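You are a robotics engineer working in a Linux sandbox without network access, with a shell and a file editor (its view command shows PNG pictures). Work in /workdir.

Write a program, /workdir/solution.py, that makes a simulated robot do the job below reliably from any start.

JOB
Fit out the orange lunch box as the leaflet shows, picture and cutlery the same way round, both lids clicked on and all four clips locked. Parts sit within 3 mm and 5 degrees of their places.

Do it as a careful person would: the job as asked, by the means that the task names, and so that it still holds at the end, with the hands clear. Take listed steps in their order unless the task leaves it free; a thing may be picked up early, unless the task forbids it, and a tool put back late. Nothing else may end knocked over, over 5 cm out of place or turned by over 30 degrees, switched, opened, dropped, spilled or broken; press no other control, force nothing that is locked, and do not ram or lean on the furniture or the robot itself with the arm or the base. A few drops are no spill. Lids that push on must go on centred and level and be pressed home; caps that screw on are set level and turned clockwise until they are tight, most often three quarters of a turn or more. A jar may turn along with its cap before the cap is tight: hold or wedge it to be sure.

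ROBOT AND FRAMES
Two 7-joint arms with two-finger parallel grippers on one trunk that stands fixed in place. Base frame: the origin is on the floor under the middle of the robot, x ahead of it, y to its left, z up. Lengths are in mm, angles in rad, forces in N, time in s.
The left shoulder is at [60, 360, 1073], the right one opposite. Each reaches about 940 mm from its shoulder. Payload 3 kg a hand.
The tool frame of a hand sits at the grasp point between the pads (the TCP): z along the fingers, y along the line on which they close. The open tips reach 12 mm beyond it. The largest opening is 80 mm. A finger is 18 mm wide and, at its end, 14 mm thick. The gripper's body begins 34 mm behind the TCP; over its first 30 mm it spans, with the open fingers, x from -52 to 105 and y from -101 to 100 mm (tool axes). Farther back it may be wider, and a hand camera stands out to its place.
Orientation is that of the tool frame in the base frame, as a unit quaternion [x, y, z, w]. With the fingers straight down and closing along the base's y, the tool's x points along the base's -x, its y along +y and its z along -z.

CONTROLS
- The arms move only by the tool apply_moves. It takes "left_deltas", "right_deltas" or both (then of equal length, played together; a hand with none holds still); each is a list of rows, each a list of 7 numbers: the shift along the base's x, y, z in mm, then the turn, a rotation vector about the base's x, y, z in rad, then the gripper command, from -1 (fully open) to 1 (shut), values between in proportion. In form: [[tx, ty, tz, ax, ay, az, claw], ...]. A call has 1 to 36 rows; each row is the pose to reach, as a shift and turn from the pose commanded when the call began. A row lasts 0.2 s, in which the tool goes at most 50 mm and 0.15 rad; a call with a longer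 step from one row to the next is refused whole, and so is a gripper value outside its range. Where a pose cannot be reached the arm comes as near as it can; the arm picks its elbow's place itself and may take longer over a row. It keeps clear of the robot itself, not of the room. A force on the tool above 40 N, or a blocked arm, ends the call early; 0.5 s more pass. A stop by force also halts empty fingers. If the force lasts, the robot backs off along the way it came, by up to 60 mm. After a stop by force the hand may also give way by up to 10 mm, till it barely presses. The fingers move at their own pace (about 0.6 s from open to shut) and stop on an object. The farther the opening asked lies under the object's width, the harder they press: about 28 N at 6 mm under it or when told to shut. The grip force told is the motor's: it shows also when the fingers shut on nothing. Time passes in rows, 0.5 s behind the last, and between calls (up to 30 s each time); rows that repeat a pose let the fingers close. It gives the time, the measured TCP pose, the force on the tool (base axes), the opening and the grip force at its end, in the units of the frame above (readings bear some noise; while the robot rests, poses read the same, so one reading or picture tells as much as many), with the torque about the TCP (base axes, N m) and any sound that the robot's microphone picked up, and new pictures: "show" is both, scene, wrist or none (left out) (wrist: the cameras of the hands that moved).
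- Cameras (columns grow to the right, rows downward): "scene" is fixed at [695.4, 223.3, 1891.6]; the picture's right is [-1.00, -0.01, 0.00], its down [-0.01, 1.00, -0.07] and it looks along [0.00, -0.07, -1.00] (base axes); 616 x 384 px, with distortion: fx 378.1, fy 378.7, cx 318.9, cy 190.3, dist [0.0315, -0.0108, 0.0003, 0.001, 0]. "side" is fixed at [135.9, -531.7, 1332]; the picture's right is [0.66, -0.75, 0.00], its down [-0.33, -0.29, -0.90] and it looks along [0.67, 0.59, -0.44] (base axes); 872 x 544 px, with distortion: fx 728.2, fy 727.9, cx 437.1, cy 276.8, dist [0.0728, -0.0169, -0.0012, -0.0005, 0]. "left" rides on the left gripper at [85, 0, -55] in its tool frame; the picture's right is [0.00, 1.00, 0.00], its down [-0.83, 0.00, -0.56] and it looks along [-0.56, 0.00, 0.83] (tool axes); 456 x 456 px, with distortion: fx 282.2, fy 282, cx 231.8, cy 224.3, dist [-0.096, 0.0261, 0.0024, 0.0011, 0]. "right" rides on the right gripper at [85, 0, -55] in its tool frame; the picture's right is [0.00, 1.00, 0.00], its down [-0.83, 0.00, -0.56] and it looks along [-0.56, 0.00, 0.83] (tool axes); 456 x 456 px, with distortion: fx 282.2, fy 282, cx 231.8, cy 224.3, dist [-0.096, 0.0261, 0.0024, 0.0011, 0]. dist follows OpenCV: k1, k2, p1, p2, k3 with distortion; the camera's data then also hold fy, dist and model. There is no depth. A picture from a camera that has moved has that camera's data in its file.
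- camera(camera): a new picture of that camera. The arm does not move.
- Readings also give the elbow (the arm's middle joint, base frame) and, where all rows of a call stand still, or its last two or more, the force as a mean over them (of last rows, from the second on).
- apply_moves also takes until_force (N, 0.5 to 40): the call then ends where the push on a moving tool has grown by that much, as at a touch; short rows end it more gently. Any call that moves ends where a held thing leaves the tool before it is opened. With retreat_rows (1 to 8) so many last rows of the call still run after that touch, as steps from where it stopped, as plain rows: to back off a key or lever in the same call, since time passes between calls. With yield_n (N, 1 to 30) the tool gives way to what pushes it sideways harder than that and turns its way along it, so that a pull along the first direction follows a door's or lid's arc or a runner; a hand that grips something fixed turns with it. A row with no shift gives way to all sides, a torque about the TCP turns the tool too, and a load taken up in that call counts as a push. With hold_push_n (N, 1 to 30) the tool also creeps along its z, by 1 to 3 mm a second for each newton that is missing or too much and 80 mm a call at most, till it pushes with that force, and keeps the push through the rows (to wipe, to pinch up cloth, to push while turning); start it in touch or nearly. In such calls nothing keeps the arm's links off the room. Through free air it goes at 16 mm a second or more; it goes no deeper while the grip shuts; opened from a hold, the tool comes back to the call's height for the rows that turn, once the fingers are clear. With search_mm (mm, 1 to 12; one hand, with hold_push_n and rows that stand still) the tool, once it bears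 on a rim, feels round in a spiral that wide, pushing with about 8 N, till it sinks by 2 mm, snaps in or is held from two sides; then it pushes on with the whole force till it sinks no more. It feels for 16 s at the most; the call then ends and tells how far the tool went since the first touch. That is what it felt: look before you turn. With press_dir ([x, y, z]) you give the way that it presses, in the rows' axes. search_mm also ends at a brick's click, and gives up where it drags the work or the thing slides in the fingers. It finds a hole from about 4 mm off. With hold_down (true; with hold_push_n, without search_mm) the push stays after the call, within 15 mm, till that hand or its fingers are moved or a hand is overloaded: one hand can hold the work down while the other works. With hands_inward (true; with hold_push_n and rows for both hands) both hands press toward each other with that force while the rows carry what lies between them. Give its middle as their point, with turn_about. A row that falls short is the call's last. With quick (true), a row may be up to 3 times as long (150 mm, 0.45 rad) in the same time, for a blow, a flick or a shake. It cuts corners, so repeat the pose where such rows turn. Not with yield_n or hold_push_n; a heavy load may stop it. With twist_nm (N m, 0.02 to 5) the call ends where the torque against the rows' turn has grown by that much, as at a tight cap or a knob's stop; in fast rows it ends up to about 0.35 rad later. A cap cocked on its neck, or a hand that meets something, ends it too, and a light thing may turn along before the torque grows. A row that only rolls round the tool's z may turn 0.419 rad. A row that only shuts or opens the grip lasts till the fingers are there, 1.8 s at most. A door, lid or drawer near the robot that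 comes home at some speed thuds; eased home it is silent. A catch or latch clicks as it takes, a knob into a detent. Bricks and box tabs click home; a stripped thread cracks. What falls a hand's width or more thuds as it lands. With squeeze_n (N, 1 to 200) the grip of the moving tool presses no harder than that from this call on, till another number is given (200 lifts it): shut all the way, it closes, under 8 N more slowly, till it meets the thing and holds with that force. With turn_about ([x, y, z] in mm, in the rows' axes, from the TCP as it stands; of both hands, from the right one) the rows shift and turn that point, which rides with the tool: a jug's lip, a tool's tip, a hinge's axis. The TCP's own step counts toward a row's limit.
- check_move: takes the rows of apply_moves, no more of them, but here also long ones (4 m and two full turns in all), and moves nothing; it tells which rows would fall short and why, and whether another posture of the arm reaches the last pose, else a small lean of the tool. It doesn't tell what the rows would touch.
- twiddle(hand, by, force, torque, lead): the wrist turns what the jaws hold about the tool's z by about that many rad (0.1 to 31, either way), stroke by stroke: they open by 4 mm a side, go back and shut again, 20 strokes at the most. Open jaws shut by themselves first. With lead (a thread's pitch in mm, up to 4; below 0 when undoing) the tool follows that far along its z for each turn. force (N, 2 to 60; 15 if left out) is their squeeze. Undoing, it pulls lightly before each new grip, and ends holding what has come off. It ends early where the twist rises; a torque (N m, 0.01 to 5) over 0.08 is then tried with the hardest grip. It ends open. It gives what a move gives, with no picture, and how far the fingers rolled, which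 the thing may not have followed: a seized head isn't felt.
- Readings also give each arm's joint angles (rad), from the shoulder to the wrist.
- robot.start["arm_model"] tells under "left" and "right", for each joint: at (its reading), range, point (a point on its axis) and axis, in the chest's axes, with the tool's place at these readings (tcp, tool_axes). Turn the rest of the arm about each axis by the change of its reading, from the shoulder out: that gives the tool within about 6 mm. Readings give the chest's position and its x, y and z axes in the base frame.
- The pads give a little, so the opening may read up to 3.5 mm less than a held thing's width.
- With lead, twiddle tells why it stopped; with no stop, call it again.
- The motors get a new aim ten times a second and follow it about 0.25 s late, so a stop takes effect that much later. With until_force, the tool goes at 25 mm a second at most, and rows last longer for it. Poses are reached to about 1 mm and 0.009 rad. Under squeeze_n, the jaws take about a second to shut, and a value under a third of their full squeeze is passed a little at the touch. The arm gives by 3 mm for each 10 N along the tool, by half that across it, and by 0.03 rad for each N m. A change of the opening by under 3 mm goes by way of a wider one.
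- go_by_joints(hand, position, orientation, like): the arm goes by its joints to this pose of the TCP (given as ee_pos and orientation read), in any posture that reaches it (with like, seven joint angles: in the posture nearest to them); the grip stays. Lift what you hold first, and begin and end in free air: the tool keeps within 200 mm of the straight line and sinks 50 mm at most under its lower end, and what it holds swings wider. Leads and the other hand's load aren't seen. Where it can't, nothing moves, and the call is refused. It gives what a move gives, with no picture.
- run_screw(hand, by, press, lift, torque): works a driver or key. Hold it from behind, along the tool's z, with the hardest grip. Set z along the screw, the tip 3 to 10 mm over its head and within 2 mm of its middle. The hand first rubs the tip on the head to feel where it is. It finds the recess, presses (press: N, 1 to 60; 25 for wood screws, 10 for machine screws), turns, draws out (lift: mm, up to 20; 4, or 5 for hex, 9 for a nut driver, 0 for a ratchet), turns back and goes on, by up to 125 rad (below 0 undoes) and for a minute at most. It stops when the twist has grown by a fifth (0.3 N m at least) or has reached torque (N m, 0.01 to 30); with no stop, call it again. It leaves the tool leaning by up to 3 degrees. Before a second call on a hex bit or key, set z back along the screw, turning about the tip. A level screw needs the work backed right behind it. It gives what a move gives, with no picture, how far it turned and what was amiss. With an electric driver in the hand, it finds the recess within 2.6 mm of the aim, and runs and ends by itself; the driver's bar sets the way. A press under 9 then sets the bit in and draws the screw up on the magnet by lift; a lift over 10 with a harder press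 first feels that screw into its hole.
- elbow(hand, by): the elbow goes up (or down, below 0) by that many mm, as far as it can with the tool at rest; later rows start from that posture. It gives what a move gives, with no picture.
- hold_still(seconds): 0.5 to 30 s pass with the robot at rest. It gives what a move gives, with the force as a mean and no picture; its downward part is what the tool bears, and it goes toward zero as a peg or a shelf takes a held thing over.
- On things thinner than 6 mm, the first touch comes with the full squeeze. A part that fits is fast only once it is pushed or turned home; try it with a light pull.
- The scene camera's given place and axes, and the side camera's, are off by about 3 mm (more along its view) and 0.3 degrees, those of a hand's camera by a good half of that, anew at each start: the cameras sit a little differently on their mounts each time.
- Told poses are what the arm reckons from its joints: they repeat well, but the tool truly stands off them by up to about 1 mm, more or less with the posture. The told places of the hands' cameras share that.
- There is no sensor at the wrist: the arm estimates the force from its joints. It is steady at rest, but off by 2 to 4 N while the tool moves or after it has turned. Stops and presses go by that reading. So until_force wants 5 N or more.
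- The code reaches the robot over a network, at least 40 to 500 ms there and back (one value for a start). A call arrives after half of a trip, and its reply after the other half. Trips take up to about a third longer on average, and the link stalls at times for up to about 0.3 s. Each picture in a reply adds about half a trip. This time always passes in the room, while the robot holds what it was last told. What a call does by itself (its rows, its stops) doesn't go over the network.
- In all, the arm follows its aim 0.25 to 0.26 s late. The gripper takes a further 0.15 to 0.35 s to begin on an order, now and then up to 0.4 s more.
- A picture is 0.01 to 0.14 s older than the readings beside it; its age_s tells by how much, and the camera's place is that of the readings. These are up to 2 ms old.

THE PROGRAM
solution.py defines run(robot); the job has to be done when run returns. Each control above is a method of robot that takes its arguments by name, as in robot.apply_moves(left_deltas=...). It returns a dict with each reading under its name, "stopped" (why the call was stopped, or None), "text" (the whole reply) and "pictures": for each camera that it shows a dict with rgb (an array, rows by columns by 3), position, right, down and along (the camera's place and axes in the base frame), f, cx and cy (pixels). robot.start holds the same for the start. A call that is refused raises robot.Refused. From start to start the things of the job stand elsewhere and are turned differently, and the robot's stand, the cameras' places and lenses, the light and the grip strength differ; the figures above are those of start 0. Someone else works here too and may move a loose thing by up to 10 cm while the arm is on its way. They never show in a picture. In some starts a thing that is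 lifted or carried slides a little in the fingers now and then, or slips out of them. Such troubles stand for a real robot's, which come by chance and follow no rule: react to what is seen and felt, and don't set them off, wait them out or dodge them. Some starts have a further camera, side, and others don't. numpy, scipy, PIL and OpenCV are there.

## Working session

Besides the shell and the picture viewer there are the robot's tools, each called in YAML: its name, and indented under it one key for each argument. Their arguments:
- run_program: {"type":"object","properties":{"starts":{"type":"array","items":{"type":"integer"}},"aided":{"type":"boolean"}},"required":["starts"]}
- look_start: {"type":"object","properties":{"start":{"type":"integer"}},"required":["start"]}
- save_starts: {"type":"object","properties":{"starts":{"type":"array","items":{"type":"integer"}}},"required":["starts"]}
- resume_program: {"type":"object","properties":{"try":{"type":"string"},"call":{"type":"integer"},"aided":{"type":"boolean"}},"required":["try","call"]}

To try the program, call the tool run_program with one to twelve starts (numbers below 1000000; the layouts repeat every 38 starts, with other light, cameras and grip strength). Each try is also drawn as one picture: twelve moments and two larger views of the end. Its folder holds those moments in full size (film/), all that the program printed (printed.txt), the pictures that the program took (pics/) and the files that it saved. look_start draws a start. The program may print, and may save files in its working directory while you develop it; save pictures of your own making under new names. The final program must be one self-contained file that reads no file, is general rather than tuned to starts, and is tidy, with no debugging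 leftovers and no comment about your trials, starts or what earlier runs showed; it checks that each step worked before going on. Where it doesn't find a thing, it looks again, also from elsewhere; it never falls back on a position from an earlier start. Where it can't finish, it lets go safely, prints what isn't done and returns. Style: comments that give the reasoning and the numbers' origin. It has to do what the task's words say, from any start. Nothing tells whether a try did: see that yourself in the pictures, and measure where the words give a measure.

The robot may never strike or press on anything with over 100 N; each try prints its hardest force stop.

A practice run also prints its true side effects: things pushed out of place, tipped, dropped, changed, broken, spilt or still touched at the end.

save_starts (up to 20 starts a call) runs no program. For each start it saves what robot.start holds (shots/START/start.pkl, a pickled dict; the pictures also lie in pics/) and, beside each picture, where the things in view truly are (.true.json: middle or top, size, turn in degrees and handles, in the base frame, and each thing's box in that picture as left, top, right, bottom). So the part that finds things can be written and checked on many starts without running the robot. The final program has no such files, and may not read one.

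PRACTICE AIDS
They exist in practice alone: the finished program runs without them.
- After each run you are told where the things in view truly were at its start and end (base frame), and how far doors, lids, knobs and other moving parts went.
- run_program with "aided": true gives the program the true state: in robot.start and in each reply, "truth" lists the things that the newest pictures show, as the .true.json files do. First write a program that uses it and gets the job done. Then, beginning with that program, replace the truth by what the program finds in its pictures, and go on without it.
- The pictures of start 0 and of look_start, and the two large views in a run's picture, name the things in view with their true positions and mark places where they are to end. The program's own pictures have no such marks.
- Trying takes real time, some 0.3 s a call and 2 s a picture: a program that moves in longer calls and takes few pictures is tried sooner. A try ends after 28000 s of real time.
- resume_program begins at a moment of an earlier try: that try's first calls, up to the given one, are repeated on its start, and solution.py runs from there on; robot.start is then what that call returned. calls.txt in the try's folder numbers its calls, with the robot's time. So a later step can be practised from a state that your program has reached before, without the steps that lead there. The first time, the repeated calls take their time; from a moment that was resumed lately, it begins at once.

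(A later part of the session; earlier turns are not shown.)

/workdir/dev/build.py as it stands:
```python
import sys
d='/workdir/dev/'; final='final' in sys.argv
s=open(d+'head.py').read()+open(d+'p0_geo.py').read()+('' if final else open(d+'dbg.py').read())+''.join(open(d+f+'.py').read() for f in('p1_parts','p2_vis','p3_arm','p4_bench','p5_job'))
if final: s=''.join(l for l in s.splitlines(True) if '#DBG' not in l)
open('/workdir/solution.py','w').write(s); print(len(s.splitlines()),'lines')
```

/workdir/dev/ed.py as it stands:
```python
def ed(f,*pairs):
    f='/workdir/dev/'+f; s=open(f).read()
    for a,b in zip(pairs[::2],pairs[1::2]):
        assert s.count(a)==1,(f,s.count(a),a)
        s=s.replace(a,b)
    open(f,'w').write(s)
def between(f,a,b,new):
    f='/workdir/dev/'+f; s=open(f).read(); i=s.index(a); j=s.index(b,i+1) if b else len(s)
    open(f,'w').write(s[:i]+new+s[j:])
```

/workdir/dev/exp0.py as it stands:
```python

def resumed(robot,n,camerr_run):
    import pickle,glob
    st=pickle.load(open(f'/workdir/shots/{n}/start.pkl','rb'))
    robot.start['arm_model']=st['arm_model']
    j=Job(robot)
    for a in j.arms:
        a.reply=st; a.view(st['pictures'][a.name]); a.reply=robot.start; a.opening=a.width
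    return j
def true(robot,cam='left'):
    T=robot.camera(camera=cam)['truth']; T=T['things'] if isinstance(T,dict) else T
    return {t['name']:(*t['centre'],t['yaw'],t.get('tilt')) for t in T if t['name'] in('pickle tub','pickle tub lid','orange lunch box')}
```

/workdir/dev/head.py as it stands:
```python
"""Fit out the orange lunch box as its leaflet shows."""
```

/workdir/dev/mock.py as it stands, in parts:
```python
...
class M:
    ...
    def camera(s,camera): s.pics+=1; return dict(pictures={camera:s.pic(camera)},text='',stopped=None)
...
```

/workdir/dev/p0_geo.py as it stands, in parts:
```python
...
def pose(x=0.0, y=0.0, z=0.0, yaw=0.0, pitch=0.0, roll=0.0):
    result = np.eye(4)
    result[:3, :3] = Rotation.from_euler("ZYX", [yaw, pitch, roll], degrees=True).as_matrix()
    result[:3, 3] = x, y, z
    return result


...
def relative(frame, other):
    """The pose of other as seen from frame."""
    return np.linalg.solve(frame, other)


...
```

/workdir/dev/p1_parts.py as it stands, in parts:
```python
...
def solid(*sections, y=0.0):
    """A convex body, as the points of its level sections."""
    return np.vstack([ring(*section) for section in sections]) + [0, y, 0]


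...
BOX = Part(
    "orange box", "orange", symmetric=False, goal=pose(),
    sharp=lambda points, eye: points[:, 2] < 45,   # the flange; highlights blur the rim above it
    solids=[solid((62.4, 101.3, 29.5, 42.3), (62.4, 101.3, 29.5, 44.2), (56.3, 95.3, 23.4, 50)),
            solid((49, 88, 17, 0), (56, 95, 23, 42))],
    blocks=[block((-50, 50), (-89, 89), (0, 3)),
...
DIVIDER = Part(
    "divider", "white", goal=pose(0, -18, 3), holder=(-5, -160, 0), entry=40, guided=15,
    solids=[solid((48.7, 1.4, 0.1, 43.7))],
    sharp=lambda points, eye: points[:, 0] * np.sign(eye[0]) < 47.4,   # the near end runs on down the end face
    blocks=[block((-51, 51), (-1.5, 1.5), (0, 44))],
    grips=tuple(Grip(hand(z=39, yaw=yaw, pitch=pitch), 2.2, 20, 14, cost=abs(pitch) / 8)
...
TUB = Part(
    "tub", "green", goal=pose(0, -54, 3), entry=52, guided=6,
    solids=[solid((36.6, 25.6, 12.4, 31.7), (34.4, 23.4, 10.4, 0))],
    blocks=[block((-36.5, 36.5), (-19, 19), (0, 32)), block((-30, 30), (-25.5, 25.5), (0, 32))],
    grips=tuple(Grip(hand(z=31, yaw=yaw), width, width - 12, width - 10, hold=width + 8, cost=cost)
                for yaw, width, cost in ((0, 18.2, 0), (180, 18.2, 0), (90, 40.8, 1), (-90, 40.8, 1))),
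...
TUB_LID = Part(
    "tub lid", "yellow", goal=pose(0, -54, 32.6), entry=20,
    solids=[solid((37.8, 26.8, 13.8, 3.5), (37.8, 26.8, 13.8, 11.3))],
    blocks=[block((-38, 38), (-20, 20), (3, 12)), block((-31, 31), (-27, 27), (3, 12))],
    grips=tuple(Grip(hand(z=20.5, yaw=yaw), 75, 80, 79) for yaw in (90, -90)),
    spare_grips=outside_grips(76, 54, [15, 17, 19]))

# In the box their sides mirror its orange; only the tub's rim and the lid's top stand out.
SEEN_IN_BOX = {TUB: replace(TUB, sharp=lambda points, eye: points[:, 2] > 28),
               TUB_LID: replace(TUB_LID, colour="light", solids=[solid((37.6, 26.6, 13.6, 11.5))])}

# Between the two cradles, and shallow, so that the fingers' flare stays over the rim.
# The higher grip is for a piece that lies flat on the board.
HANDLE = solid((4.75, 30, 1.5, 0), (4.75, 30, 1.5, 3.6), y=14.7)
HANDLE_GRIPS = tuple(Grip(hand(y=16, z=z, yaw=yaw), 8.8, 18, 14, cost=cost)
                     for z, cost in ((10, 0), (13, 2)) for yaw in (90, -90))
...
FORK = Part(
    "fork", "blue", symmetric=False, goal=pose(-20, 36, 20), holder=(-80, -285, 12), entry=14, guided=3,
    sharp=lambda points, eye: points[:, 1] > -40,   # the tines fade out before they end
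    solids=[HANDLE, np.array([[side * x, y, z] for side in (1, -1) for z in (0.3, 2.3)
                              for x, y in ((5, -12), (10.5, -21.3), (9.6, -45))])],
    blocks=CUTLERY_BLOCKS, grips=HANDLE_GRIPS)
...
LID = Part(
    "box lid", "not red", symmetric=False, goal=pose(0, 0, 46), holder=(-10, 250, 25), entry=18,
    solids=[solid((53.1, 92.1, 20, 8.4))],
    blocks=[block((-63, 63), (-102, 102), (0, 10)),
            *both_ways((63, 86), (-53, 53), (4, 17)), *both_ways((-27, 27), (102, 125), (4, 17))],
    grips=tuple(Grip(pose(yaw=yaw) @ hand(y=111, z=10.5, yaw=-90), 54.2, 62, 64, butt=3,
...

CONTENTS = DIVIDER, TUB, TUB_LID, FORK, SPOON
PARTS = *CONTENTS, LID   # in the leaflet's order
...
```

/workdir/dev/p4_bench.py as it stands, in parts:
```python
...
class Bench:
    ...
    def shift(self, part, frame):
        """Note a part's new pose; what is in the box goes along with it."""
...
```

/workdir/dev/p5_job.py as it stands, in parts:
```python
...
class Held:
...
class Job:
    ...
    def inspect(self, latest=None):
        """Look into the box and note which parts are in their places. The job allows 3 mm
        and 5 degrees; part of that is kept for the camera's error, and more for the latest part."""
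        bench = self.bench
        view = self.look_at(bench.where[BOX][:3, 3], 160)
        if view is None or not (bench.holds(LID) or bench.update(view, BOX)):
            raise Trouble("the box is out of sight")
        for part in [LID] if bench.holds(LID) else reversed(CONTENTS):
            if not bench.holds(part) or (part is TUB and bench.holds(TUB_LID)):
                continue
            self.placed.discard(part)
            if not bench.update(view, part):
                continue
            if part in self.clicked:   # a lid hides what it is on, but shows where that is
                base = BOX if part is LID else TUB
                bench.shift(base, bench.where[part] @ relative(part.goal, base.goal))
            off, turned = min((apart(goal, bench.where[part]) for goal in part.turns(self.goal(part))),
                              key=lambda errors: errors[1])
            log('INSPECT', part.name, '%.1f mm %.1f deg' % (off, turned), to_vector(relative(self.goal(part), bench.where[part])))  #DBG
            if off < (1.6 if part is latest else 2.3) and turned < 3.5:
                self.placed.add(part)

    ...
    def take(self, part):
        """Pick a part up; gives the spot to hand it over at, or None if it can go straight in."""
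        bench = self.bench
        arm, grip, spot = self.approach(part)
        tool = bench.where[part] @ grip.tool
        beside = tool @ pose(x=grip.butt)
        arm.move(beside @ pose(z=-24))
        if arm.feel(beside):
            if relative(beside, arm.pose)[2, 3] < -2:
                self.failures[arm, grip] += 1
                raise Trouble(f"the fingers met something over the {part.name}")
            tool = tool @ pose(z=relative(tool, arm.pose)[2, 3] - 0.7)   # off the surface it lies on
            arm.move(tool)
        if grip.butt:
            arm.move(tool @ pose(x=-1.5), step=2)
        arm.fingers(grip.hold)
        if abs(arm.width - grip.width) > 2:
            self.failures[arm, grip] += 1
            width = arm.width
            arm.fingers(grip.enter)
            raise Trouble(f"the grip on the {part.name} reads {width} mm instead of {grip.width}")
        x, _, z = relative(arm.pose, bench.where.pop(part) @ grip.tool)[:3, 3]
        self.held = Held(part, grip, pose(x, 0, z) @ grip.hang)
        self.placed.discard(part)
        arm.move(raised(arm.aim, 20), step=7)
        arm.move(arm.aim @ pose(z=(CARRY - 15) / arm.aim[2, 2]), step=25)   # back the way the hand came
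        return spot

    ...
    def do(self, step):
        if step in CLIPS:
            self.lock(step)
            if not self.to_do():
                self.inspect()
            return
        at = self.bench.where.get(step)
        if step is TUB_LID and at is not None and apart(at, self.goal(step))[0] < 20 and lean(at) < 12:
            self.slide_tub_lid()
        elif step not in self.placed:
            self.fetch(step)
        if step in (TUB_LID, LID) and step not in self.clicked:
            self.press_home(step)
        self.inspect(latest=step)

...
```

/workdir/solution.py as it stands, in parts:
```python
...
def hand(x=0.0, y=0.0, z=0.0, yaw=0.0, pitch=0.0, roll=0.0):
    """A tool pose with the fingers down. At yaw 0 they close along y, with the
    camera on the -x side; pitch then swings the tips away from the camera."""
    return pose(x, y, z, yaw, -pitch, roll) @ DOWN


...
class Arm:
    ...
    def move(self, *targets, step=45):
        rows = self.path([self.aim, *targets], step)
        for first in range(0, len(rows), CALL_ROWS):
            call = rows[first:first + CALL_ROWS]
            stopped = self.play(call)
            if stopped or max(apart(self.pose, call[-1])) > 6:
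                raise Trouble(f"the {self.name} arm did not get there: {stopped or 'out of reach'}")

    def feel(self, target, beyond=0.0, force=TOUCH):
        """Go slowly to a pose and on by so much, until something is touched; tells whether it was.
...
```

```bash
cd /workdir/dev && python3 - <<'E'
from ed import *
ed('p1_parts.py',
'''# In the box their sides mirror its orange; only the tub's rim and the lid's top stand out.
SEEN_IN_BOX = {TUB: replace(TUB, sharp=lambda points, eye: points[:, 2] > 28),
               TUB_LID: replace(TUB_LID, colour="light", solids=[solid((37.6, 26.6, 13.6, 11.5))])}

''','',
'''CONTENTS = DIVIDER''','''# In the box the parts' sides mirror its orange; only their tops stand out.
SEEN_IN_BOX = {TUB: replace(TUB, sharp=lambda points, eye: points[:, 2] > 28),
               TUB_LID: replace(TUB_LID, colour="light", solids=[solid((37.6, 26.6, 13.6, 11.5))]),
               FORK: replace(FORK, solids=[points[points[:, 2] > 2] for points in FORK.solids])}

CONTENTS = DIVIDER''',
'8.8, 18, 14, cost=cost','8.8, 18, 12.5, cost=cost',
'solid((4.75, 30, 1.5, 0), (4.75','solid((4.75, 30, 1.5, 0.5), (4.75')
ed('p5_job.py',
'''        self.held = Held(part, grip, pose(x, 0, z) @ grip.hang)
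''','''        self.held = Held(part, grip, pose(0 if grip.butt else x, 0, z) @ grip.hang)
''',
'''                base = BOX if part is LID else TUB
                bench.shift(base, bench.where[part] @ relative(part.goal, base.goal))
''','''                base, seen = BOX if part is LID else TUB, bench.where[part]
                bench.shift(base, seen @ relative(part.goal, base.goal))
                bench.shift(part, seen)
''',
'(1.6 if part is latest else 2.3)','(2.0 if part is latest else 2.5)',
'''        elif step not in self.placed:
''','''        elif step not in self.placed | self.clicked:
''')
E
python3 build.py
```

```text
1262 lines
```

run_program:
  starts: [41,42]
  aided: true

```text
start 41: the program ran to its end; ended at 297 s after 143 calls; force stops 0; side effects: none; picture: runs/025_start41/film.png
truly, at the start (base frame, mm): lunch box divider middle [630.0, 25.0, 791.0], turned -90.0 degrees; pickle tub middle [666.0, -124.0, 785.0], turned -175.0 degrees; small spoon middle [597.0, -100.0, 784.0], turned -90.0 degrees; small fork middle [555.0, -100.0, 783.0], turned -90.0 degrees; pickle tub lid middle [596.0, -221.0, 771.0], turned -56.0 degrees; balloon lunch box lid middle [625.0, 435.0, 799.0], turned -90.0 degrees; purple lunch box left end clip middle [645.0, -430.0, 932.0], turned to -0.0 degrees (shut 0.0, open 110.0); purple lunch box near side clip middle [585.0, -533.0, 932.0], turned to -0.0 degrees (shut 0.0, open 110.0); purple lunch box lid middle [650.0, -530.0, 941.0], turned -87.0 degrees; purple lunch box middle [650.0, -530.0, 915.0], turned -87.0 degrees; purple lunch box far side clip middle [714.0, -527.0, 932.0], turned to -0.0 degrees (shut 0.0, open 110.0); orange lunch box middle [635.0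, 185.0, 794.0], turned -90.0 degrees; lunch box work board middle [615.0, 185.0, 779.0], turned -90.0 degrees; orange lunch box right end clip middle [625.0, 321.0, 805.0], turned to 110.0 degrees (shut 0.0, open 110.0); lunch box leaflet middle [829.0, 199.0, 893.0], turned -90.0 degrees; orange lunch box near side clip middle [550.0, 435.0, 805.0], turned to 110.0 degrees (shut 0.0, open 110.0)
truly, at the end (base frame, mm): lunch box divider middle [633.0, 166.0, 794.0], turned -90.0 degrees; pickle tub middle [635.0, 130.0, 788.0], turned 90.0 degrees; small spoon middle [653.0, 219.0, 792.0], turned -90.0 degrees; small fork middle [614.0, 221.0, 791.0], turned -90.0 degrees; pickle tub lid middle [635.0, 130.0, 807.0], turned -89.0 degrees; balloon lunch box lid middle [634.0, 183.0, 820.0], turned -90.0 degrees; purple lunch box near side clip middle [585.0, -533.0, 932.0], turned to -0.0 degrees (shut 0.0, open 110.0); purple lunch box left end clip middle [645.0, -430.0, 932.0], turned to -0.0 degrees (shut 0.0, open 110.0); purple lunch box lid middle [650.0, -530.0, 941.0], turned -87.0 degrees; purple lunch box middle [650.0, -530.0, 915.0], turned -87.0 degrees; purple lunch box far side clip middle [714.0, -527.0, 932.0], turned to -0.0 degrees (shut 0.0, open 110.0); orange lunch box left end clip middle [634.0, 288.0, 812.0], turned to 0.2 degrees (shut 0.0, open 110.0); orange lunch box near side clip middle [568.0, 183.0, 811.0], turned to 0.4 degrees (shut 0.0, open 110.0); lunch box work board middle [615.0, 185.0, 779.0], turned -90.0 degrees; orange lunch box middle [634.0, 184.0, 794.0], turned -90.0 degrees
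truly, parts that move: purple lunch box left end clip turns from 0 (shut) to 110 (open) degrees: -0 at the start, -0 to -0 on the way, -0 at the end; purple lunch box near side clip turns from 0 (shut) to 110 (open) degrees: -0 at the start, -0 to -0 on the way, -0 at the end; purple lunch box far side clip turns from 0 (shut) to 110 (open) degrees: -0 at the start, -0 to -0 on the way, -0 at the end; orange lunch box right end clip turns from 0 (shut) to 110 (open) degrees: 110 at the start, 0.2 to 110 on the way, 0.2 at the end; orange lunch box near side clip turns from 0 (shut) to 110 (open) degrees: 110 at the start, 0.2 to 110 on the way, 0.4 at the end; orange lunch box far side clip turns from 0 (shut) to 110 (open) degrees: 110 at the start, 0.1 to 110 on the way, 0.3 at the end; orange lunch box left end clip turns from 0 (shut) to 110 (open) degrees: 110 at the start, 0.2 to 110 on the way, 0.2 at the end; pink lunch box right end clip turns from 0 (shut) to 110 (open) degrees: -0 at the start, -0 to -0 on the way, -0 at the end
The lunch box is fitted out and locked.

start 42: the program ran to its end; ended at 355 s after 193 calls; force stops 0; side effects: none; picture: runs/025_start42/film.png
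truly, at the start (base frame, mm): lunch box divider middle [780.0, -25.0, 791.0], turned -90.0 degrees; pickle tub middle [832.0, -109.0, 785.0], turned -103.0 degrees; small spoon middle [747.0, -150.0, 784.0], turned -90.0 degrees; small fork middle [705.0, -150.0, 783.0], turned -90.0 degrees; pickle tub lid middle [785.0, -266.0, 772.0], turned -35.0 degrees; balloon lunch box lid middle [775.0, 385.0, 799.0], turned -90.0 degrees; orange lunch box right end clip middle [775.0, 272.0, 805.0], turned to 110.0 degrees (shut 0.0, open 110.0); orange lunch box middle [785.0, 135.0, 794.0], turned -90.0 degrees; orange lunch box near side clip middle [700.0, 385.0, 805.0], turned to 110.0 degrees (shut 0.0, open 110.0); lunch box work board middle [765.0, 135.0, 779.0], turned -90.0 degrees; purple lunch box left end clip middle [795.0, -480.0, 932.0], turned to -0.0 degrees (shut 0.0, open 110.0); purple lunch box near side clip middle [736.0, -583.0, 932.0], turned to -0.0 degrees (shut 0.0, open 110.0); orange lunch box far side clip middle [850.0, 385.0, 805.0], turned to 110.0 degrees (shut 0.0, open 110.0); purple lunch box lid middle [800.0, -580.0, 941.0], turned -87.0 degrees; lunch box leaflet middle [979.0, 149.0, 893.0], turned -90.0 degrees; orange lunch box left end clip middle [775.0, 498.0, 805.0], turned to 110.0 degrees (shut 0.0, open 110.0)
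truly, at the end (base frame, mm): lunch box divider middle [786.0, 117.0, 794.0], turned -90.0 degrees; pickle tub middle [784.0, 81.0, 788.0], turned 89.0 degrees; small spoon middle [805.0, 171.0, 792.0], turned -90.0 degrees; small fork middle [765.0, 170.0, 791.0], turned -91.0 degrees; pickle tub lid middle [784.0, 81.0, 807.0], turned -91.0 degrees; balloon lunch box lid middle [785.0, 135.0, 821.0], turned -90.0 degrees; purple lunch box near side clip middle [736.0, -583.0, 932.0], turned to -0.0 degrees (shut 0.0, open 110.0); purple lunch box left end clip middle [795.0, -480.0, 932.0], turned to -0.0 degrees (shut 0.0, open 110.0); purple lunch box lid middle [800.0, -580.0, 941.0], turned -87.0 degrees; purple lunch box middle [800.0, -580.0, 915.0], turned -87.0 degrees
truly, parts that move: orange lunch box right end clip turns from 0 (shut) to 110 (open) degrees: 110 at the start, 109.9 to 110 on the way, 109.9 at the end; orange lunch box near side clip turns from 0 (shut) to 110 (open) degrees: 110 at the start, 0.8 to 110 on the way, 0.8 at the end; purple lunch box left end clip turns from 0 (shut) to 110 (open) degrees: -0 at the start, -0 to -0 on the way, -0 at the end; purple lunch box near side clip turns from 0 (shut) to 110 (open) degrees: -0 at the start, -0 to -0 on the way, -0 at the end; orange lunch box far side clip turns from 0 (shut) to 110 (open) degrees: 110 at the start, 109.9 to 110 on the way, 109.9 at the end; orange lunch box left end clip turns from 0 (shut) to 110 (open) degrees: 110 at the start, 106.5 to 110 on the way, 106.5 at the end; pink lunch box right end clip turns from 0 (shut) to 110 (open) degrees: -0 at the start, -0 to -0 on the way, -0 at the end; right bench cupboard door turns from 0 (shut) to 108 (open) degrees: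 0 at the start, 0 to 0 on the way, 0 at the end
Not done: near clip, far clip, right clip, left clip
```

```bash
cd /workdir/dev && cat > ev <<'E'
#!/bin/bash
# ev RUN : events on one line each step
./lg $1 | grep -E "^(STEP|INSPECT|PUT|PRESS|CLIP|TROUBLE)" | sed 's/^INSPECT \(.*\) \([0-9.]*\) mm \([0-9.]*\) deg.*/I:\1 \2\/\3/; s/^PUT .* short \([-0-9.]*\) \[.*\] /put \1 /; s/^PRESS .* short/press/; s/^CLIP [a-z]* clip//; s/ \[\]//' | tr '\n' ';' | sed 's/;STEP/\nSTEP/g'; echo
E
chmod +x ev; ./ev 025_start41; ./ev 025_start42;  ./lg 025_start41 | sed -n '/STEP near clip/,$p' | cut -c1-150 | head -24; ./lg 025_start42 | sed -n '/STEP near clip/,$p' | cut -c1-150 | head -12
```

```text
STEP divider;put -0.1;I:divider 0.6/0.2
STEP tub;put -0.3;I:tub 0.6/0.1;I:divider 0.5/0.1
STEP tub lid;put -0.7;press 0.2 ['snap'];I:tub lid 0.8/0.8;I:divider 0.1/0.2
STEP fork;put -1.3;I:fork 1.1/0.1;I:tub lid 1.6/1.1;I:divider 0.1/0.1
STEP spoon;put 0.5;I:spoon 0.7/0.1;I:fork 1.1/0.1;I:tub lid 1.6/1.1;I:divider 0.1/0.1
STEP box lid;put 0.3;press 0.9 ['snap'];I:box lid 0.0/0.0
STEP near clip; ['click']
STEP far clip; ['click']
STEP right clip; ['click']
STEP left clip; ['click'];I:box lid 0.0/0.0;
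STEP divider;put -0.1;I:divider 0.7/0.1
STEP tub;put -0.3;I:tub 1.0/0.6;I:divider 0.8/0.1
STEP tub lid;put -0.6;press -0.0 ['snap'];I:tub lid 0.5/0.3;I:divider 1.1/0.0
STEP fork;put 0.4;I:fork 1.7/0.1;I:tub lid 0.3/0.2;I:divider 1.0/0.0
STEP spoon;put -0.6;I:spoon 0.8/0.1;I:fork 1.5/0.2;I:tub lid 0.5/0.3;I:divider 1.2/0.1
STEP box lid;put 0.4;press 0.7 ['snap'];I:box lid 0.0/0.0
STEP near clip;
STEP near clip;
STEP near clip;
STEP near clip;
STEP near clip;
STEP near clip;;
STEP near clip
 262.6 l [-82.8 -1.5 86.1] e3 yaw 0.6 [0 -0.1] err [0.5 0.6 0.1] F -2.1 -3.2 -0.2 w 0.0 26.5
 266.6 l [-83.6 -1.6 49.1] e4 yaw 0.6 [0 -0.1] err [-0.3 0.5 0.1] F -0.5 0.0 1.1 w 0.0 26.5 heard: click
 268.4 l [-86.8 -1.5 92.] e4 yaw 0.5 [0 -0.2] err [-0.1 0.5 1.] F -0.5 1.7 -0.2 w 0.0 26.2
CLIP near clip ['click']
STEP far clip
 270.0 l [81. -0.8 86.1] e3 yaw -0.0 [0.1 0.3] err [0.3 0.3 0.1] F -1.1 0.0 1.1 w 0.0 26.5
 274.1 l [80.7 -0.4 49.2] e2 yaw -0.0 [0.1 0.1] err [0 0.7 0.2] F 2.1 -0.4 1.1 w 0.0 26.9 heard: click
 275.8 l [83.9 -1. 90.8] e3 yaw -0.0 [0.1 0.1] err [-0.1 0 -0.2] F 1.5 0.0 0.2 w 0.0 26.4
CLIP far clip ['click']
STEP right clip
 277.5 l [-0.5 -127.5 86.4] e7 yaw 0.5 [0.1 -0.1] err [0.1 0.1 0.4] F 2.0 0.5 -1.1 w 0.0 26.2
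 281.7 l [-0.3 -127.7 48.7] e8 yaw 0.5 [0 -0.] err [0.3 -0.1 -0.3] F -1.3 -0.1 1.1 w 0.0 26.3 heard: click
 283.5 l [-0.8 -132.5 90.6] e7 yaw 0.5 [0 -0.] err [-0.3 0.1 -0.4] F -1.3 -1.1 0.5 w 0.0 26.1
CLIP right clip ['click']
STEP left clip
 285.5 l [-2.5 123.7 85.4] e0 yaw 0.2 [-0.1 -0.] err [-0.4 -0.7 -0.6] F -0.4 -0.3 0.3 w 0.0 26.6
 289.3 l [-1.4 124.3 49.5] e-1 yaw 0.3 [0 -0.] err [0.7 -0.1 0.5] F -0.9 0.9 0.8 w 0.0 25.8 heard: click
 291.1 l [-2.2 130 90.8] e-1 yaw 0.3 [0 -0.] err [-0.2 0.6 -0.3] F -0.2 -0.6 -0.4 w 0.0 26.7
CLIP left clip ['click']
 292.7 l [-0.9 -1.3 160.] e4 yaw 0.2 [0.1 -0.1] err [0.4 0.3 0.] F -2.1 1.3 -0.4 w 80.1 0.0
 LOOK 22 | div 633 166 794 y0 t0 | tub 635 130 788 y180 t0 | spoon 653 219 792 y0 t0 | fork 614 221 791 y0 t0 | tlid 635 130 807 y1 t0 | lid 634 183 8
 measure box lid free 0.99 flat 0.99 seen 1.00 [-0.9 -1.2 46. 0 0 0.2] free-flat [0 0.2 0.1 -0.3 -0.1 -0.1]
INSPECT box lid 0.0 mm 0.0 deg [0 0 0 0 0 -0.]
STEP near clip
 315.1 l [-83. -0.1 86.3] e-62 yaw 0.5 [-0.1 -0.] err [-0.5 0.1 0.3] F -1.1 2.7 1.5 w 0.0 30.2
 318.8 l [-82.1 -0.2 48.8] e-62 yaw -0.1 [0 0.1] err [0.4 0 -0.2] F -1.0 -0.7 1.0 w 0.0 30.5
 320.6 l [-85.8 0 91.1] e-60 yaw -0.1 [0 0.1] err [-0.1 0.2 0.2] F -0.3 -0.5 0.8 w 0.0 30.1
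CLIP near clip []
STEP near clip
 321.4 l [-82.3 0.2 85.9] e-64 yaw -0.1 [0 0.1] err [0.2 0.4 -0.1] F -0.5 -1.3 1.8 w 0.0 30.6
 325.1 l [-82.4 0 48.6] e-64 yaw -0.1 [0 0.1] err [0.1 0.2 -0.4] F 0.5 -0.4 1.2 w 0.0 30.1
 326.7 l [-85.9 -0.2 90.7] e-62 yaw -0.1 [0 0.1] err [-0.1 -0.1 -0.2] F 0.6 -0.3 -1.9 w 0.0 29.5
CLIP near clip []
STEP near clip
 327.5 l [-82.4 -0.3 86.6] e-62 yaw -0.2 [0 0.1] err [0.1 -0.1 0.6] F 0.0 -0.3 -0.2 w 0.0 30.2
```

```bash
cd /workdir/dev && grep -n -E "31[0-9]\.|32[01]\." ../runs/025_start42/calls.txt | cut -c1-140; cat > exp.py <<'E'
def run(robot):
    j=resumed(robot,4,''); a=j.arm; a.opening=0; ORIGIN[:]=(785,135,769)
    for i in range(9):
        a.move(pose(x=1)@a.aim,step=.5)
        T=robot.camera(camera='scene')['truth']; T=T['things'] if isinstance(T,dict) else T
        print(i,(a.pose[:3,3]-ORIGIN),j.heard,a.reply['left_ft_force'],[(t['name'][-14:],t['centre'],t.get('angle'),t.get('size')) for t in T if t['name'] in('orange lunch box','balloon lunch box lid')])
    print([t for t in T if 'orange' in t['name'] and 'clip' in t['name']])
E
python3 build.py; cat exp0.py exp.py >> ../solution.py
```

```text
171:171 310.4 s apply_moves
172:172 313.6 s apply_moves
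173:173 313.7 s camera
174:174 315.1 s apply_moves
175:175 318.8 s apply_moves
176:176 320.6 s apply_moves
177:177 321.4 s apply_moves
1262 lines
```

resume_program:
  try: "025_start42"
  call: 175
  aided: true

```text
start 42: the program ran to its end; ended at 331 s after 18 calls; force stops 0; side effects: lb clip front is still touched; picture: runs/026_start42/film.png
truly, at the start (base frame, mm): lunch box divider middle [780.0, -25.0, 791.0], turned -90.0 degrees; pickle tub middle [832.0, -109.0, 785.0], turned -103.0 degrees; small spoon middle [747.0, -150.0, 784.0], turned -90.0 degrees; small fork middle [705.0, -150.0, 783.0], turned -90.0 degrees; pickle tub lid middle [785.0, -266.0, 772.0], turned -35.0 degrees; balloon lunch box lid middle [775.0, 385.0, 799.0], turned -90.0 degrees; orange lunch box right end clip middle [775.0, 272.0, 805.0], turned to 110.0 degrees (shut 0.0, open 110.0); orange lunch box middle [785.0, 135.0, 794.0], turned -90.0 degrees; orange lunch box near side clip middle [700.0, 385.0, 805.0], turned to 110.0 degrees (shut 0.0, open 110.0); lunch box work board middle [765.0, 135.0, 779.0], turned -90.0 degrees; purple lunch box left end clip middle [795.0, -480.0, 932.0], turned to -0.0 degrees (shut 0.0, open 110.0); purple lunch box near side clip middle [736.0, -583.0, 932.0], turned to -0.0 degrees (shut 0.0, open 110.0); orange lunch box far side clip middle [850.0, 385.0, 805.0], turned to 110.0 degrees (shut 0.0, open 110.0); purple lunch box lid middle [800.0, -580.0, 941.0], turned -87.0 degrees; lunch box leaflet middle [979.0, 149.0, 893.0], turned -90.0 degrees; orange lunch box left end clip middle [775.0, 498.0, 805.0], turned to 110.0 degrees (shut 0.0, open 110.0)
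truly, at the end (base frame, mm): lunch box divider middle [790.0, 117.0, 794.0], turned -91.0 degrees; pickle tub middle [788.0, 81.0, 788.0], turned 89.0 degrees; small spoon middle [810.0, 171.0, 792.0], turned -90.0 degrees; small fork middle [769.0, 170.0, 791.0], turned -91.0 degrees; pickle tub lid middle [788.0, 81.0, 807.0], turned -91.0 degrees; balloon lunch box lid middle [789.0, 135.0, 821.0], turned -90.0 degrees; orange lunch box near side clip middle [724.0, 135.0, 811.0], turned to 0.2 degrees (shut 0.0, open 110.0); lunch box work board middle [765.0, 135.0, 779.0], turned -90.0 degrees; orange lunch box middle [789.0, 135.0, 794.0], turned -91.0 degrees; orange lunch box right end clip middle [789.0, 21.0, 827.0], turned to 109.9 degrees (shut 0.0, open 110.0); orange lunch box left end clip middle [790.0, 248.0, 826.0], turned to 106.5 degrees (shut 0.0, open 110.0); orange lunch box far side clip middle [864.0, 134.0, 827.0], turned to 109.9 degrees (shut 0.0, open 110.0); lunch box leaflet middle [979.0, 149.0, 893.0], turned -90.0 degrees; purple lunch box near side clip middle [736.0, -583.0, 932.0], turned to -0.0 degrees (shut 0.0, open 110.0); pink lunch box right end clip middle [1117.0, 116.0, 870.0], turned to -0.0 degrees (shut 0.0, open 110.0); purple lunch box left end clip middle [795.0, -480.0, 932.0], turned to -0.0 degrees (shut 0.0, open 110.0)
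truly, parts that move: orange lunch box right end clip turns from 0 (shut) to 110 (open) degrees: 110 at the start, 109.9 to 110 on the way, 109.9 at the end; orange lunch box near side clip turns from 0 (shut) to 110 (open) degrees: 110 at the start, 0.2 to 110 on the way, 0.2 at the end; purple lunch box left end clip turns from 0 (shut) to 110 (open) degrees: -0 at the start, -0 to -0 on the way, -0 at the end; purple lunch box near side clip turns from 0 (shut) to 110 (open) degrees: -0 at the start, -0 to -0 on the way, -0 at the end; orange lunch box far side clip turns from 0 (shut) to 110 (open) degrees: 110 at the start, 109.9 to 110 on the way, 109.9 at the end; orange lunch box left end clip turns from 0 (shut) to 110 (open) degrees: 110 at the start, 106.5 to 110 on the way, 106.5 at the end; pink lunch box right end clip turns from 0 (shut) to 110 (open) degrees: -0 at the start, -0 to -0 on the way, -0 at the end; right bench cupboard door turns from 0 (shut) to 108 (open) degrees: 0 at the start, 0 to 0 on the way, 0 at the end
6  -0.8  49.2] [] [-1.3, -1.0, 1.2] [(' lunch box lid', [785.0, 135.0, 821.0], None, [204.0, 126.0, 10.0]), ('ange lunch box', [785.0, 135.0, 794.0], None, [203.0, 125.0, 50.0])]
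2 [-80.   -0.8  49.2] [] [-1.3, -0.8, 1.2] [(' lunch box lid', [785.0, 135.0, 821.0], None, [204.0, 126.0, 10.0]), ('ange lunch box', [785.0, 135.0, 794.0], None, [203.0, 125.0, 50.0])]
3 [-79.1  -0.6  49.1] ['pop', 'click'] [-1.8, -1.7, 1.3] [(' lunch box lid', [785.0, 135.0, 821.0], None, [204.0, 126.0, 10.0]), ('ange lunch box', [785.0, 135.0, 794.0], None, [203.0, 125.0, 50.0])]
4 [-78.3  -1.1  49.2] ['pop', 'click'] [-2.7, -1.2, 1.7] [(' lunch box lid', [785.0, 135.0, 821.0], None, [204.0, 126.0, 10.0]), ('ange lunch box', [786.0, 135.0, 794.0], None, [203.0, 125.0, 50.0])]
5 [-77.4  -0.8  49.1] ['pop', 'click'] [-2.4, -1.5, 1.6] [(' lunch box lid', [787.0, 135.0, 821.0], None, [204.0, 126.0, 10.0]), ('ange lunch box', [787.0, 135.0, 794.0], None, [203.0, 125.0, 50.0])]
6 [-75.8  -0.6  49.1] ['pop', 'click'] [-1.9, -2.1, 1.9] [(' lunch box lid', [788.0, 135.0, 821.0], None, [204.0, 126.0, 10.0]), ('ange lunch box', [788.0, 135.0, 794.0], None, [203.0, 125.0, 50.0])]
7 [-75.8  -0.6  49.1] ['pop', 'click', 'snap'] [-1.0, -2.0, 1.7] [(' lunch box lid', [788.0, 135.0, 821.0], None, [204.0, 126.0, 10.0]), ('ange lunch box', [788.0, 135.0, 794.0], None, [203.0, 125.0, 50.0])]
8 [-74.4  -0.5  49.3] ['pop', 'click', 'snap'] [-1.3, -2.1, 1.7] [(' lunch box lid', [789.0, 135.0, 821.0], None, [204.0, 126.0, 10.0]), ('ange lunch box', [789.0, 135.0, 794.0], None, [203.0, 125.0, 50.0])]
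[{'name': 'orange lunch box near side clip', 'centre': [724.0, 135.0, 811.0], 'handles': [[721.0, 135.0, 804.0]], 'moves': 'turns', 'axis': [0.0, 1.0, 0.0], 'pivot': [725.0, 135.0, 822.0], 'now': 0.2, 'shut_open': [0.0, 110.0]}, {'name': 'orange lunch box right end clip', 'centre': [789.0, 21.0, 827.0], 'handles': [[789.0, 15.0, 832.0]], 'moves': 'turns', 'axis': [-1.0, 0.0, -0.01], 'pivot': [789.0, 31.0, 822.0], 'now': 109.9, 'shut_open': [0.0, 110.0]}, {'name': 'orange lunch box left end clip', 'centre': [790.0, 248.0, 826.0], 'handles': [[790.0, 254.0, 831.0]], 'moves': 'turns', 'axis': [1.0, 0.0, 0.01], 'pivot': [790.0, 238.0, 822.0], 'now': 106.5, 'shut_open': [0.0, 110.0]}, {'name': 'orange lunch box far side clip', 'centre': [864.0, 134.0, 827.0], 'handles': [[870.0, 134.0, 833.0]], 'moves': 'turns', 'axis': [0.0, -1.0, 0.0], 'pivot': [854.0, 134.0, 823.0], 'now': 109.9, 'shut_open': [0.0, 110.0]}]
```

```bash
cd /workdir/dev && grep -h heard ../runs/026*/log.txt | cut -c1-250; grep -h -o "heard.*" ../runs/*/log.txt ../runs/*/printed.txt | cut -c1-60 | sed 's/stopped in.*//' | sort | uniq -c | sort -rn | head -30
```

```text
    324.1 l [-79.1  -0.6  49.1] e-61 yaw -0.1 [0.  0.2] err [-0.   0.2  0. ] F -1.8 -1.7 1.3 w 0.0 30.2 heard: pop, click
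    329.2 l [-75.8  -0.6  49.1] e-61 yaw -0.1 [0.  0.1] err [-0.7  0.2 -0. ] F -1.0 -2.0 1.7 w 0.0 30.3 heard: snap
     11 heard: snap 
      6 heard: click
      2 heard: snap
      1 heard: pop, click
      1 heard: pop
```

View /workdir/runs/025_start41/film.png

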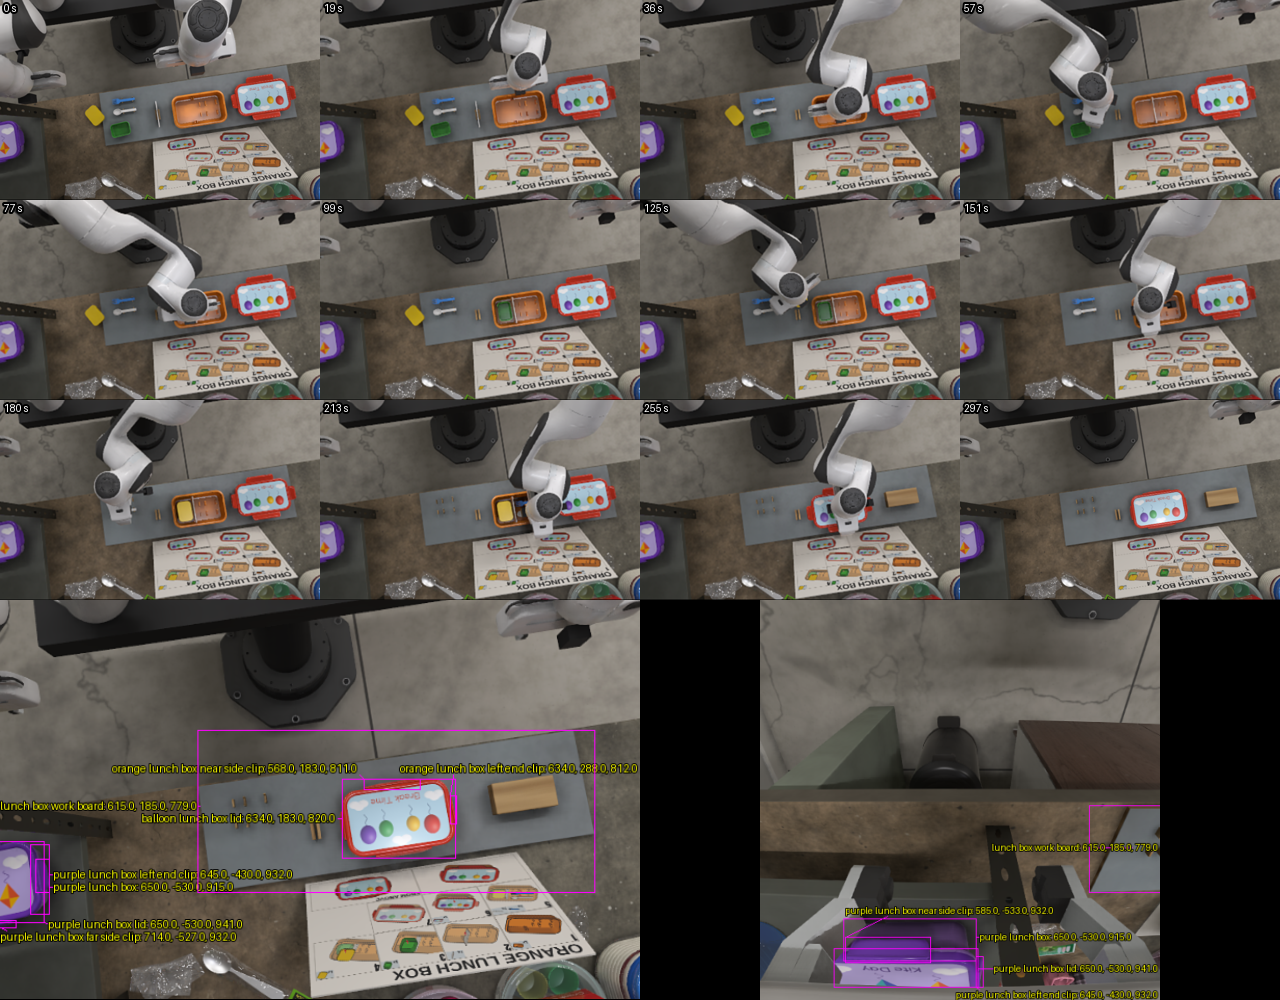

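```bash
cd /workdir/dev && grep -E " 26[0-9]\.| 27[0-5]\." ../runs/025_start41/calls.txt | cut -c1-140; ./lg 025_start41 | sed -n '/STEP box lid/,/STEP near/p' | cut -c1-130 | tail -19;  ./lg 025_start42 | sed -n '/STEP box lid/,/STEP near/p' | cut -c1-130 | tail -19; cat > exp.py <<'E'
def run(robot):
    j=resumed(robot,3,''); a=j.arm; a.opening=0; ORIGIN[:]=(635,185,769)
    for i in range(8):
        a.move(pose(x=1)@a.aim,step=.5)
        print(i,(a.pose[:3,3]-ORIGIN),j.heard,a.reply['left_ft_force'])
    a.move(pose(x=-5)@a.aim,step=1); print(j.heard)
E
python3 build.py; cat exp0.py exp.py >> ../solution.py
```

```text
126 260.1 s apply_moves
127 260.4 s camera
128 262.6 s apply_moves
129 266.6 s apply_moves
130 268.4 s apply_moves
131 270.0 s apply_moves
132 274.1 s apply_moves
133 275.8 s apply_moves
 238.9 l [-10.2 361.7 110.4] e15 yaw -89.8 [0.2 0.3] err [-0.5 0.8 -0.2] F -0.4 -0.8 -1.4 w 54.1 33.9
 241.5 l [-2.5 110.4 126.1] e24 yaw -89.8 [-3.1 -0.2] err [0 0 -0.8] F -0.9 -0.3 -0.9 w 54.1 33.6
 LOOK 20 | div 633 166 794 y0 t0 | tub 634 130 788 y180 t0 | spoon 653 220 792 y0 t0 | fork 613 221 791 y0 t0 | tlid 635 130 807 y
 in hand box lid 0.84 seen 0.60 [-0.1 0 -0.7 -0.2 0.7 -0.1] off nominal [-0.1 0 -0.3 -0.2 0.7 -0.1]
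 confirm orange box 0.78 seen 0.65 [0.1 0.8 0 0 0 -0.]
 243.4 l [-2.3 111. 75.] e30 yaw -89.8 [-3.5 -0.1] err [0 -0.3 0.8] F 0.3 -0.2 0.0 w 54.1 34.2
 246.6 l [-1.7 111. 56.5] e32 yaw -89.9 [-3.6 -0.] err [0.6 -0.3 4.3] F -0.6 -0.8 1.2 w 54.1 33.7 TOUCH12
PUT box lid short 0.3 [0.6 -0.3] []
 248.0 l [-1.6 111. 56.5] e33 yaw -89.8 [-3.6 0.5] err [0.1 0 0.] F -0.3 -0.8 0.7 w 64.0 0.2
 249.6 l [-2.8 116.5 100.9] e28 yaw -89.8 [-3.6 0.5] err [-1.1 -0.3 -0.3] F -0.7 -1.2 -0.1 w 64.0 0.1
 251.5 l [-1.5 0.8 88.2] e34 yaw -90.0 [-0.1 -0.2] err [0.4 0.6 0.2] F -0.6 -0.3 0.5 w 0.0 23.4
 255.5 l [-1.4 0.5 68.9] e35 yaw -90.0 [-0.1 -0.2] err [0.6 0.5 6.9] F -1.2 -0.5 0.0 w 0.0 23.5 heard: snap TOUCH16
PRESS box lid short 0.9 ['snap']
 256.7 l [-2.6 -0.6 79.2] e35 yaw -89.8 [0 0.2] err [-0.7 -0.8 -0.8] F -0.9 0.0 -0.6 w 0.0 23.3
 260.1 l [-1.4 0.3 160.4] e2 yaw 0.2 [0 -0.] err [0.5 0.1 0.4] F -2.1 -2.7 -0.9 w 79.9 0.1
 LOOK 21 | div 633 166 794 y0 t0 | tub 635 130 788 y180 t0 | spoon 653 219 792 y0 t0 | fork 613 221 791 y0 t0 | tlid 635 130 807 y
 measure box lid free 1.00 flat 0.99 seen 1.00 [-1.4 -1.6 46. 0 0 0.1] free-flat [0 0.2 0.7 -0.3 -0.1 -0.1]
INSPECT box lid 0.0 mm 0.0 deg [0 0 0 0 0 0.]
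STEP near clip
 295.1 l [-10.1 360.9 110.] e-30 yaw -89.8 [-0.1 0.1] err [-0.8 -0.1 -0.4] F 1.3 1.6 -2.4 w 54.0 44.2
 297.5 l [-0.4 111.7 126.] e-26 yaw -90.3 [-3. -0.2] err [-0.4 0.8 -0.1] F 2.4 0.3 -0.2 w 54.0 44.5
 LOOK 27 | div 786 117 794 y0 t0 | tub 784 81 788 y180 t0 | spoon 805 171 792 y0 t0 | fork 764 169 791 y0 t0 | tlid 784 81 807 y0 
 in hand box lid 0.99 seen 0.58 [-0.4 -0.2 -0.2 -0.2 0.8 0.1] off nominal [-0.4 -0.2 -0.6 -0.2 0.8 0.1]
 confirm orange box 0.87 seen 0.66 [0.3 0.8 -0.1 0 0 0.]
 298.9 l [0.7 111.9 73.7] e-24 yaw -90.3 [-3.9 0.] err [0.4 -0.2 -0.2] F 1.0 0.8 -1.7 w 54.0 44.6
 302.0 l [0.6 112.1 56.3] e-24 yaw -90.3 [-3.9 0.] err [0.3 0 4.4] F -0.4 -0.1 1.1 w 54.0 44.2 TOUCH13
PUT box lid short 0.4 [0.3 0.] []
 303.5 l [0.6 112.2 56.2] e-24 yaw -90.3 [-3.9 0.] err [0 0.1 -0.1] F -0.5 -0.1 0.3 w 64.1 0.0
 304.9 l [0 118.1 100.5] e-24 yaw -90.3 [-3.9 0.] err [-0.6 0 -0.5] F 0.9 -0.3 0.4 w 64.0 0.0
 306.1 l [0.3 1. 89.] e-19 yaw -89.7 [0.3 0.2] err [0.4 0.3 1.] F -0.5 0.9 0.0 w 0.0 33.8
 309.4 l [0.1 0 68.7] e-18 yaw -90.3 [0.1 0.1] err [0.3 -0.7 6.7] F 0.4 0.1 3.7 w 0.0 34.4 heard: snap TOUCH14
PRESS box lid short 0.7 ['snap']
 310.4 l [-0.1 0.7 79.3] e-18 yaw -90.3 [0.1 0.1] err [0 0 -0.7] F 1.3 0.8 -0.8 w 0.0 33.6
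 313.6 l [-0.6 1.3 160.8] e-46 yaw 0.2 [-0.1 -0.3] err [-0.5 0.6 0.8] F -1.5 2.4 0.7 w 80.0 0.2
 LOOK 28 | div 785 117 794 y0 t0 | tub 783 81 788 y179 t0 | spoon 805 171 792 y0 t0 | fork 764 170 791 y-1 t0 | tlid 784 81 807 y-
 measure box lid free 0.99 flat 0.99 seen 1.00 [-0.5 -0.1 46. 0 0 0.1] free-flat [0 0.2 0.1 -0.2 0.1 -0.1]
INSPECT box lid 0.0 mm 0.0 deg [0 0 0 0 0 0.]
STEP near clip
1262 lines
```

resume_program:
  try: "025_start41"
  call: 129

```text
start 41: the program ran to its end; ended at 280 s after 9 calls; force stops 0; side effects: none; picture: runs/027_start41/film.png
truly, at the start (base frame, mm): lunch box divider middle [630.0, 25.0, 791.0], turned -90.0 degrees; pickle tub middle [666.0, -124.0, 785.0], turned -175.0 degrees; small spoon middle [597.0, -100.0, 784.0], turned -90.0 degrees; small fork middle [555.0, -100.0, 783.0], turned -90.0 degrees; pickle tub lid middle [596.0, -221.0, 771.0], turned -56.0 degrees; balloon lunch box lid middle [625.0, 435.0, 799.0], turned -90.0 degrees; purple lunch box left end clip middle [645.0, -430.0, 932.0], turned to -0.0 degrees (shut 0.0, open 110.0); purple lunch box near side clip middle [585.0, -533.0, 932.0], turned to -0.0 degrees (shut 0.0, open 110.0); purple lunch box lid middle [650.0, -530.0, 941.0], turned -87.0 degrees; purple lunch box middle [650.0, -530.0, 915.0], turned -87.0 degrees; purple lunch box far side clip middle [714.0, -527.0, 932.0], turned to -0.0 degrees (shut 0.0, open 110.0); orange lunch box middle [635.0, 185.0, 794.0], turned -90.0 degrees; lunch box work board middle [615.0, 185.0, 779.0], turned -90.0 degrees; orange lunch box right end clip middle [625.0, 321.0, 805.0], turned to 110.0 degrees (shut 0.0, open 110.0); lunch box leaflet middle [829.0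, 199.0, 893.0], turned -90.0 degrees; orange lunch box near side clip middle [550.0, 435.0, 805.0], turned to 110.0 degrees (shut 0.0, open 110.0)
truly, at the end (base frame, mm): lunch box divider middle [638.0, 166.0, 794.0], turned -90.0 degrees; pickle tub middle [639.0, 130.0, 788.0], turned 90.0 degrees; small spoon middle [657.0, 219.0, 792.0], turned -90.0 degrees; small fork middle [618.0, 221.0, 791.0], turned -90.0 degrees; pickle tub lid middle [639.0, 130.0, 807.0], turned -89.0 degrees; balloon lunch box lid middle [638.0, 184.0, 821.0], turned -90.0 degrees; orange lunch box near side clip middle [573.0, 183.0, 811.0], turned to 0.1 degrees (shut 0.0, open 110.0); lunch box work board middle [615.0, 185.0, 779.0], turned -90.0 degrees; orange lunch box middle [638.0, 184.0, 794.0], turned -90.0 degrees; orange lunch box right end clip middle [639.0, 70.0, 827.0], turned to 109.9 degrees (shut 0.0, open 110.0); orange lunch box left end clip middle [638.0, 297.0, 826.0], turned to 106.6 degrees (shut 0.0, open 110.0); orange lunch box far side clip middle [713.0, 184.0, 827.0], turned to 109.9 degrees (shut 0.0, open 110.0); purple lunch box near side clip middle [585.0, -533.0, 932.0], turned to -0.0 degrees (shut 0.0, open 110.0); lunch box leaflet middle [829.0, 199.0, 893.0], turned -90.0 degrees; purple lunch box left end clip middle [645.0, -430.0, 932.0], turned to -0.0 degrees (shut 0.0, open 110.0); purple lunch box lid middle [650.0, -530.0, 941.0], turned -87.0 degrees
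truly, parts that move: purple lunch box left end clip turns from 0 (shut) to 110 (open) degrees: -0 at the start, -0 to -0 on the way, -0 at the end; purple lunch box near side clip turns from 0 (shut) to 110 (open) degrees: -0 at the start, -0 to -0 on the way, -0 at the end; purple lunch box far side clip turns from 0 (shut) to 110 (open) degrees: -0 at the start, -0 to -0 on the way, -0 at the end; orange lunch box right end clip turns from 0 (shut) to 110 (open) degrees: 110 at the start, 109.9 to 110 on the way, 109.9 at the end; orange lunch box near side clip turns from 0 (shut) to 110 (open) degrees: 110 at the start, 0 to 110 on the way, 0.1 at the end; orange lunch box far side clip turns from 0 (shut) to 110 (open) degrees: 110 at the start, 109.9 to 110 on the way, 109.9 at the end; orange lunch box left end clip turns from 0 (shut) to 110 (open) degrees: 110 at the start, 106.1 to 110 on the way, 106.6 at the end; pink lunch box right end clip turns from 0 (shut) to 110 (open) degrees: -0 at the start, -0 to -0 on the way, -0 at the end
0 [-82.7  -2.7  49.4] [] [-0.6, -0.3, 0.9]
1 [-81.8  -3.1  49.4] [] [-0.7, 0.0, 0.5]
2 [-80.6  -2.9  49.4] [] [-0.9, 0.6, 0.0]
3 [-79.9  -3.5  49.4] ['pop'] [-0.8, -0.1, 0.2]
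4 [-78.7  -2.5  49.4] ['pop'] [-1.1, -0.5, 1.2]
5 [-78.1  -2.6  49.3] ['pop'] [-1.3, -0.5, 1.0]
6 [-76.4  -3.   49.6] ['pop'] [-1.3, 0.0, 1.7]
7 [-75.2  -3.1  49.3] ['pop'] [-0.6, 0.1, 2.0]
['pop', 'snap']
```

```bash
cd /workdir/dev && grep -n -B3 -A3 "heard: pop" ../runs/0[01]*/log.txt ../runs/02[0-5]*/log.txt ../runs/0[01]*/printed.txt ../runs/02[0-5]*/printed.txt | cut -c1-200
```

```text
../runs/008_start10/printed.txt-25-  | balloon lunch box lid [686, 133, 821] -90.0 tilt 0  | near side clip 0.2  | orange lunch box [686, 133, 794] -90.0 tilt 0  | left end clip 110.0  | right end cli
../runs/008_start10/printed.txt-26-46.7 l [-7.820e+01  2.000e-01  8.177e+02] F -0.8 0.6 -0.4 w 0.0
../runs/008_start10/printed.txt-27-  | balloon lunch box lid [686, 133, 821] -90.0 tilt 0  | near side clip 0.2  | orange lunch box [686, 133, 794] -90.0 tilt 0  | left end clip 110.0  | right end cli
../runs/008_start10/printed.txt:28:48.5 l [-7.430e+01 -4.000e-01  8.177e+02] F -0.2 -0.7 -0.7 w 0.0 heard: pop
../runs/008_start10/printed.txt-29-  | balloon lunch box lid [690, 133, 821] -90.0 tilt 0  | near side clip 0.3  | orange lunch box [689, 133, 794] -90.0 tilt 0  | left end clip 110.0  | right end cli
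../runs/008_start10/printed.txt-30-49.4 l [-8.340e+01  5.000e-01  8.187e+02] F 1.5 -0.8 -0.2 w 0.0 heard: snap
../runs/008_start10/printed.txt-31-50.2 l [-8.420e+01 -5.000e-01  8.592e+02] F 0.7 -1.6 -1.0 w 0.0
```

```bash
cd /workdir/dev && cat > exp.py <<'E'
def run(robot):
    j=resumed(robot,4,''); a=j.arm; a.opening=0; ORIGIN[:]=(785,135,769); B=pose(784.5,135,769)
    def say(t): print(t,(a.pose[:3,3]-ORIGIN),j.heard); j.heard.clear()
    a.move(B@hand(-85,0,86,yaw=15)); a.feel(B@hand(-85,0,49,yaw=15),force=15); say('down')
    for i in range(1,7):
        a.move(B@hand(-85+i,0,49,yaw=15),step=.5); say(i)
    a.move(B@hand(-88,0,49,yaw=15),B@hand(-88,0,90,yaw=15),step=10); say('out')
E
python3 build.py; cat exp0.py exp.py >> ../solution.py
```

```text
1262 lines
```

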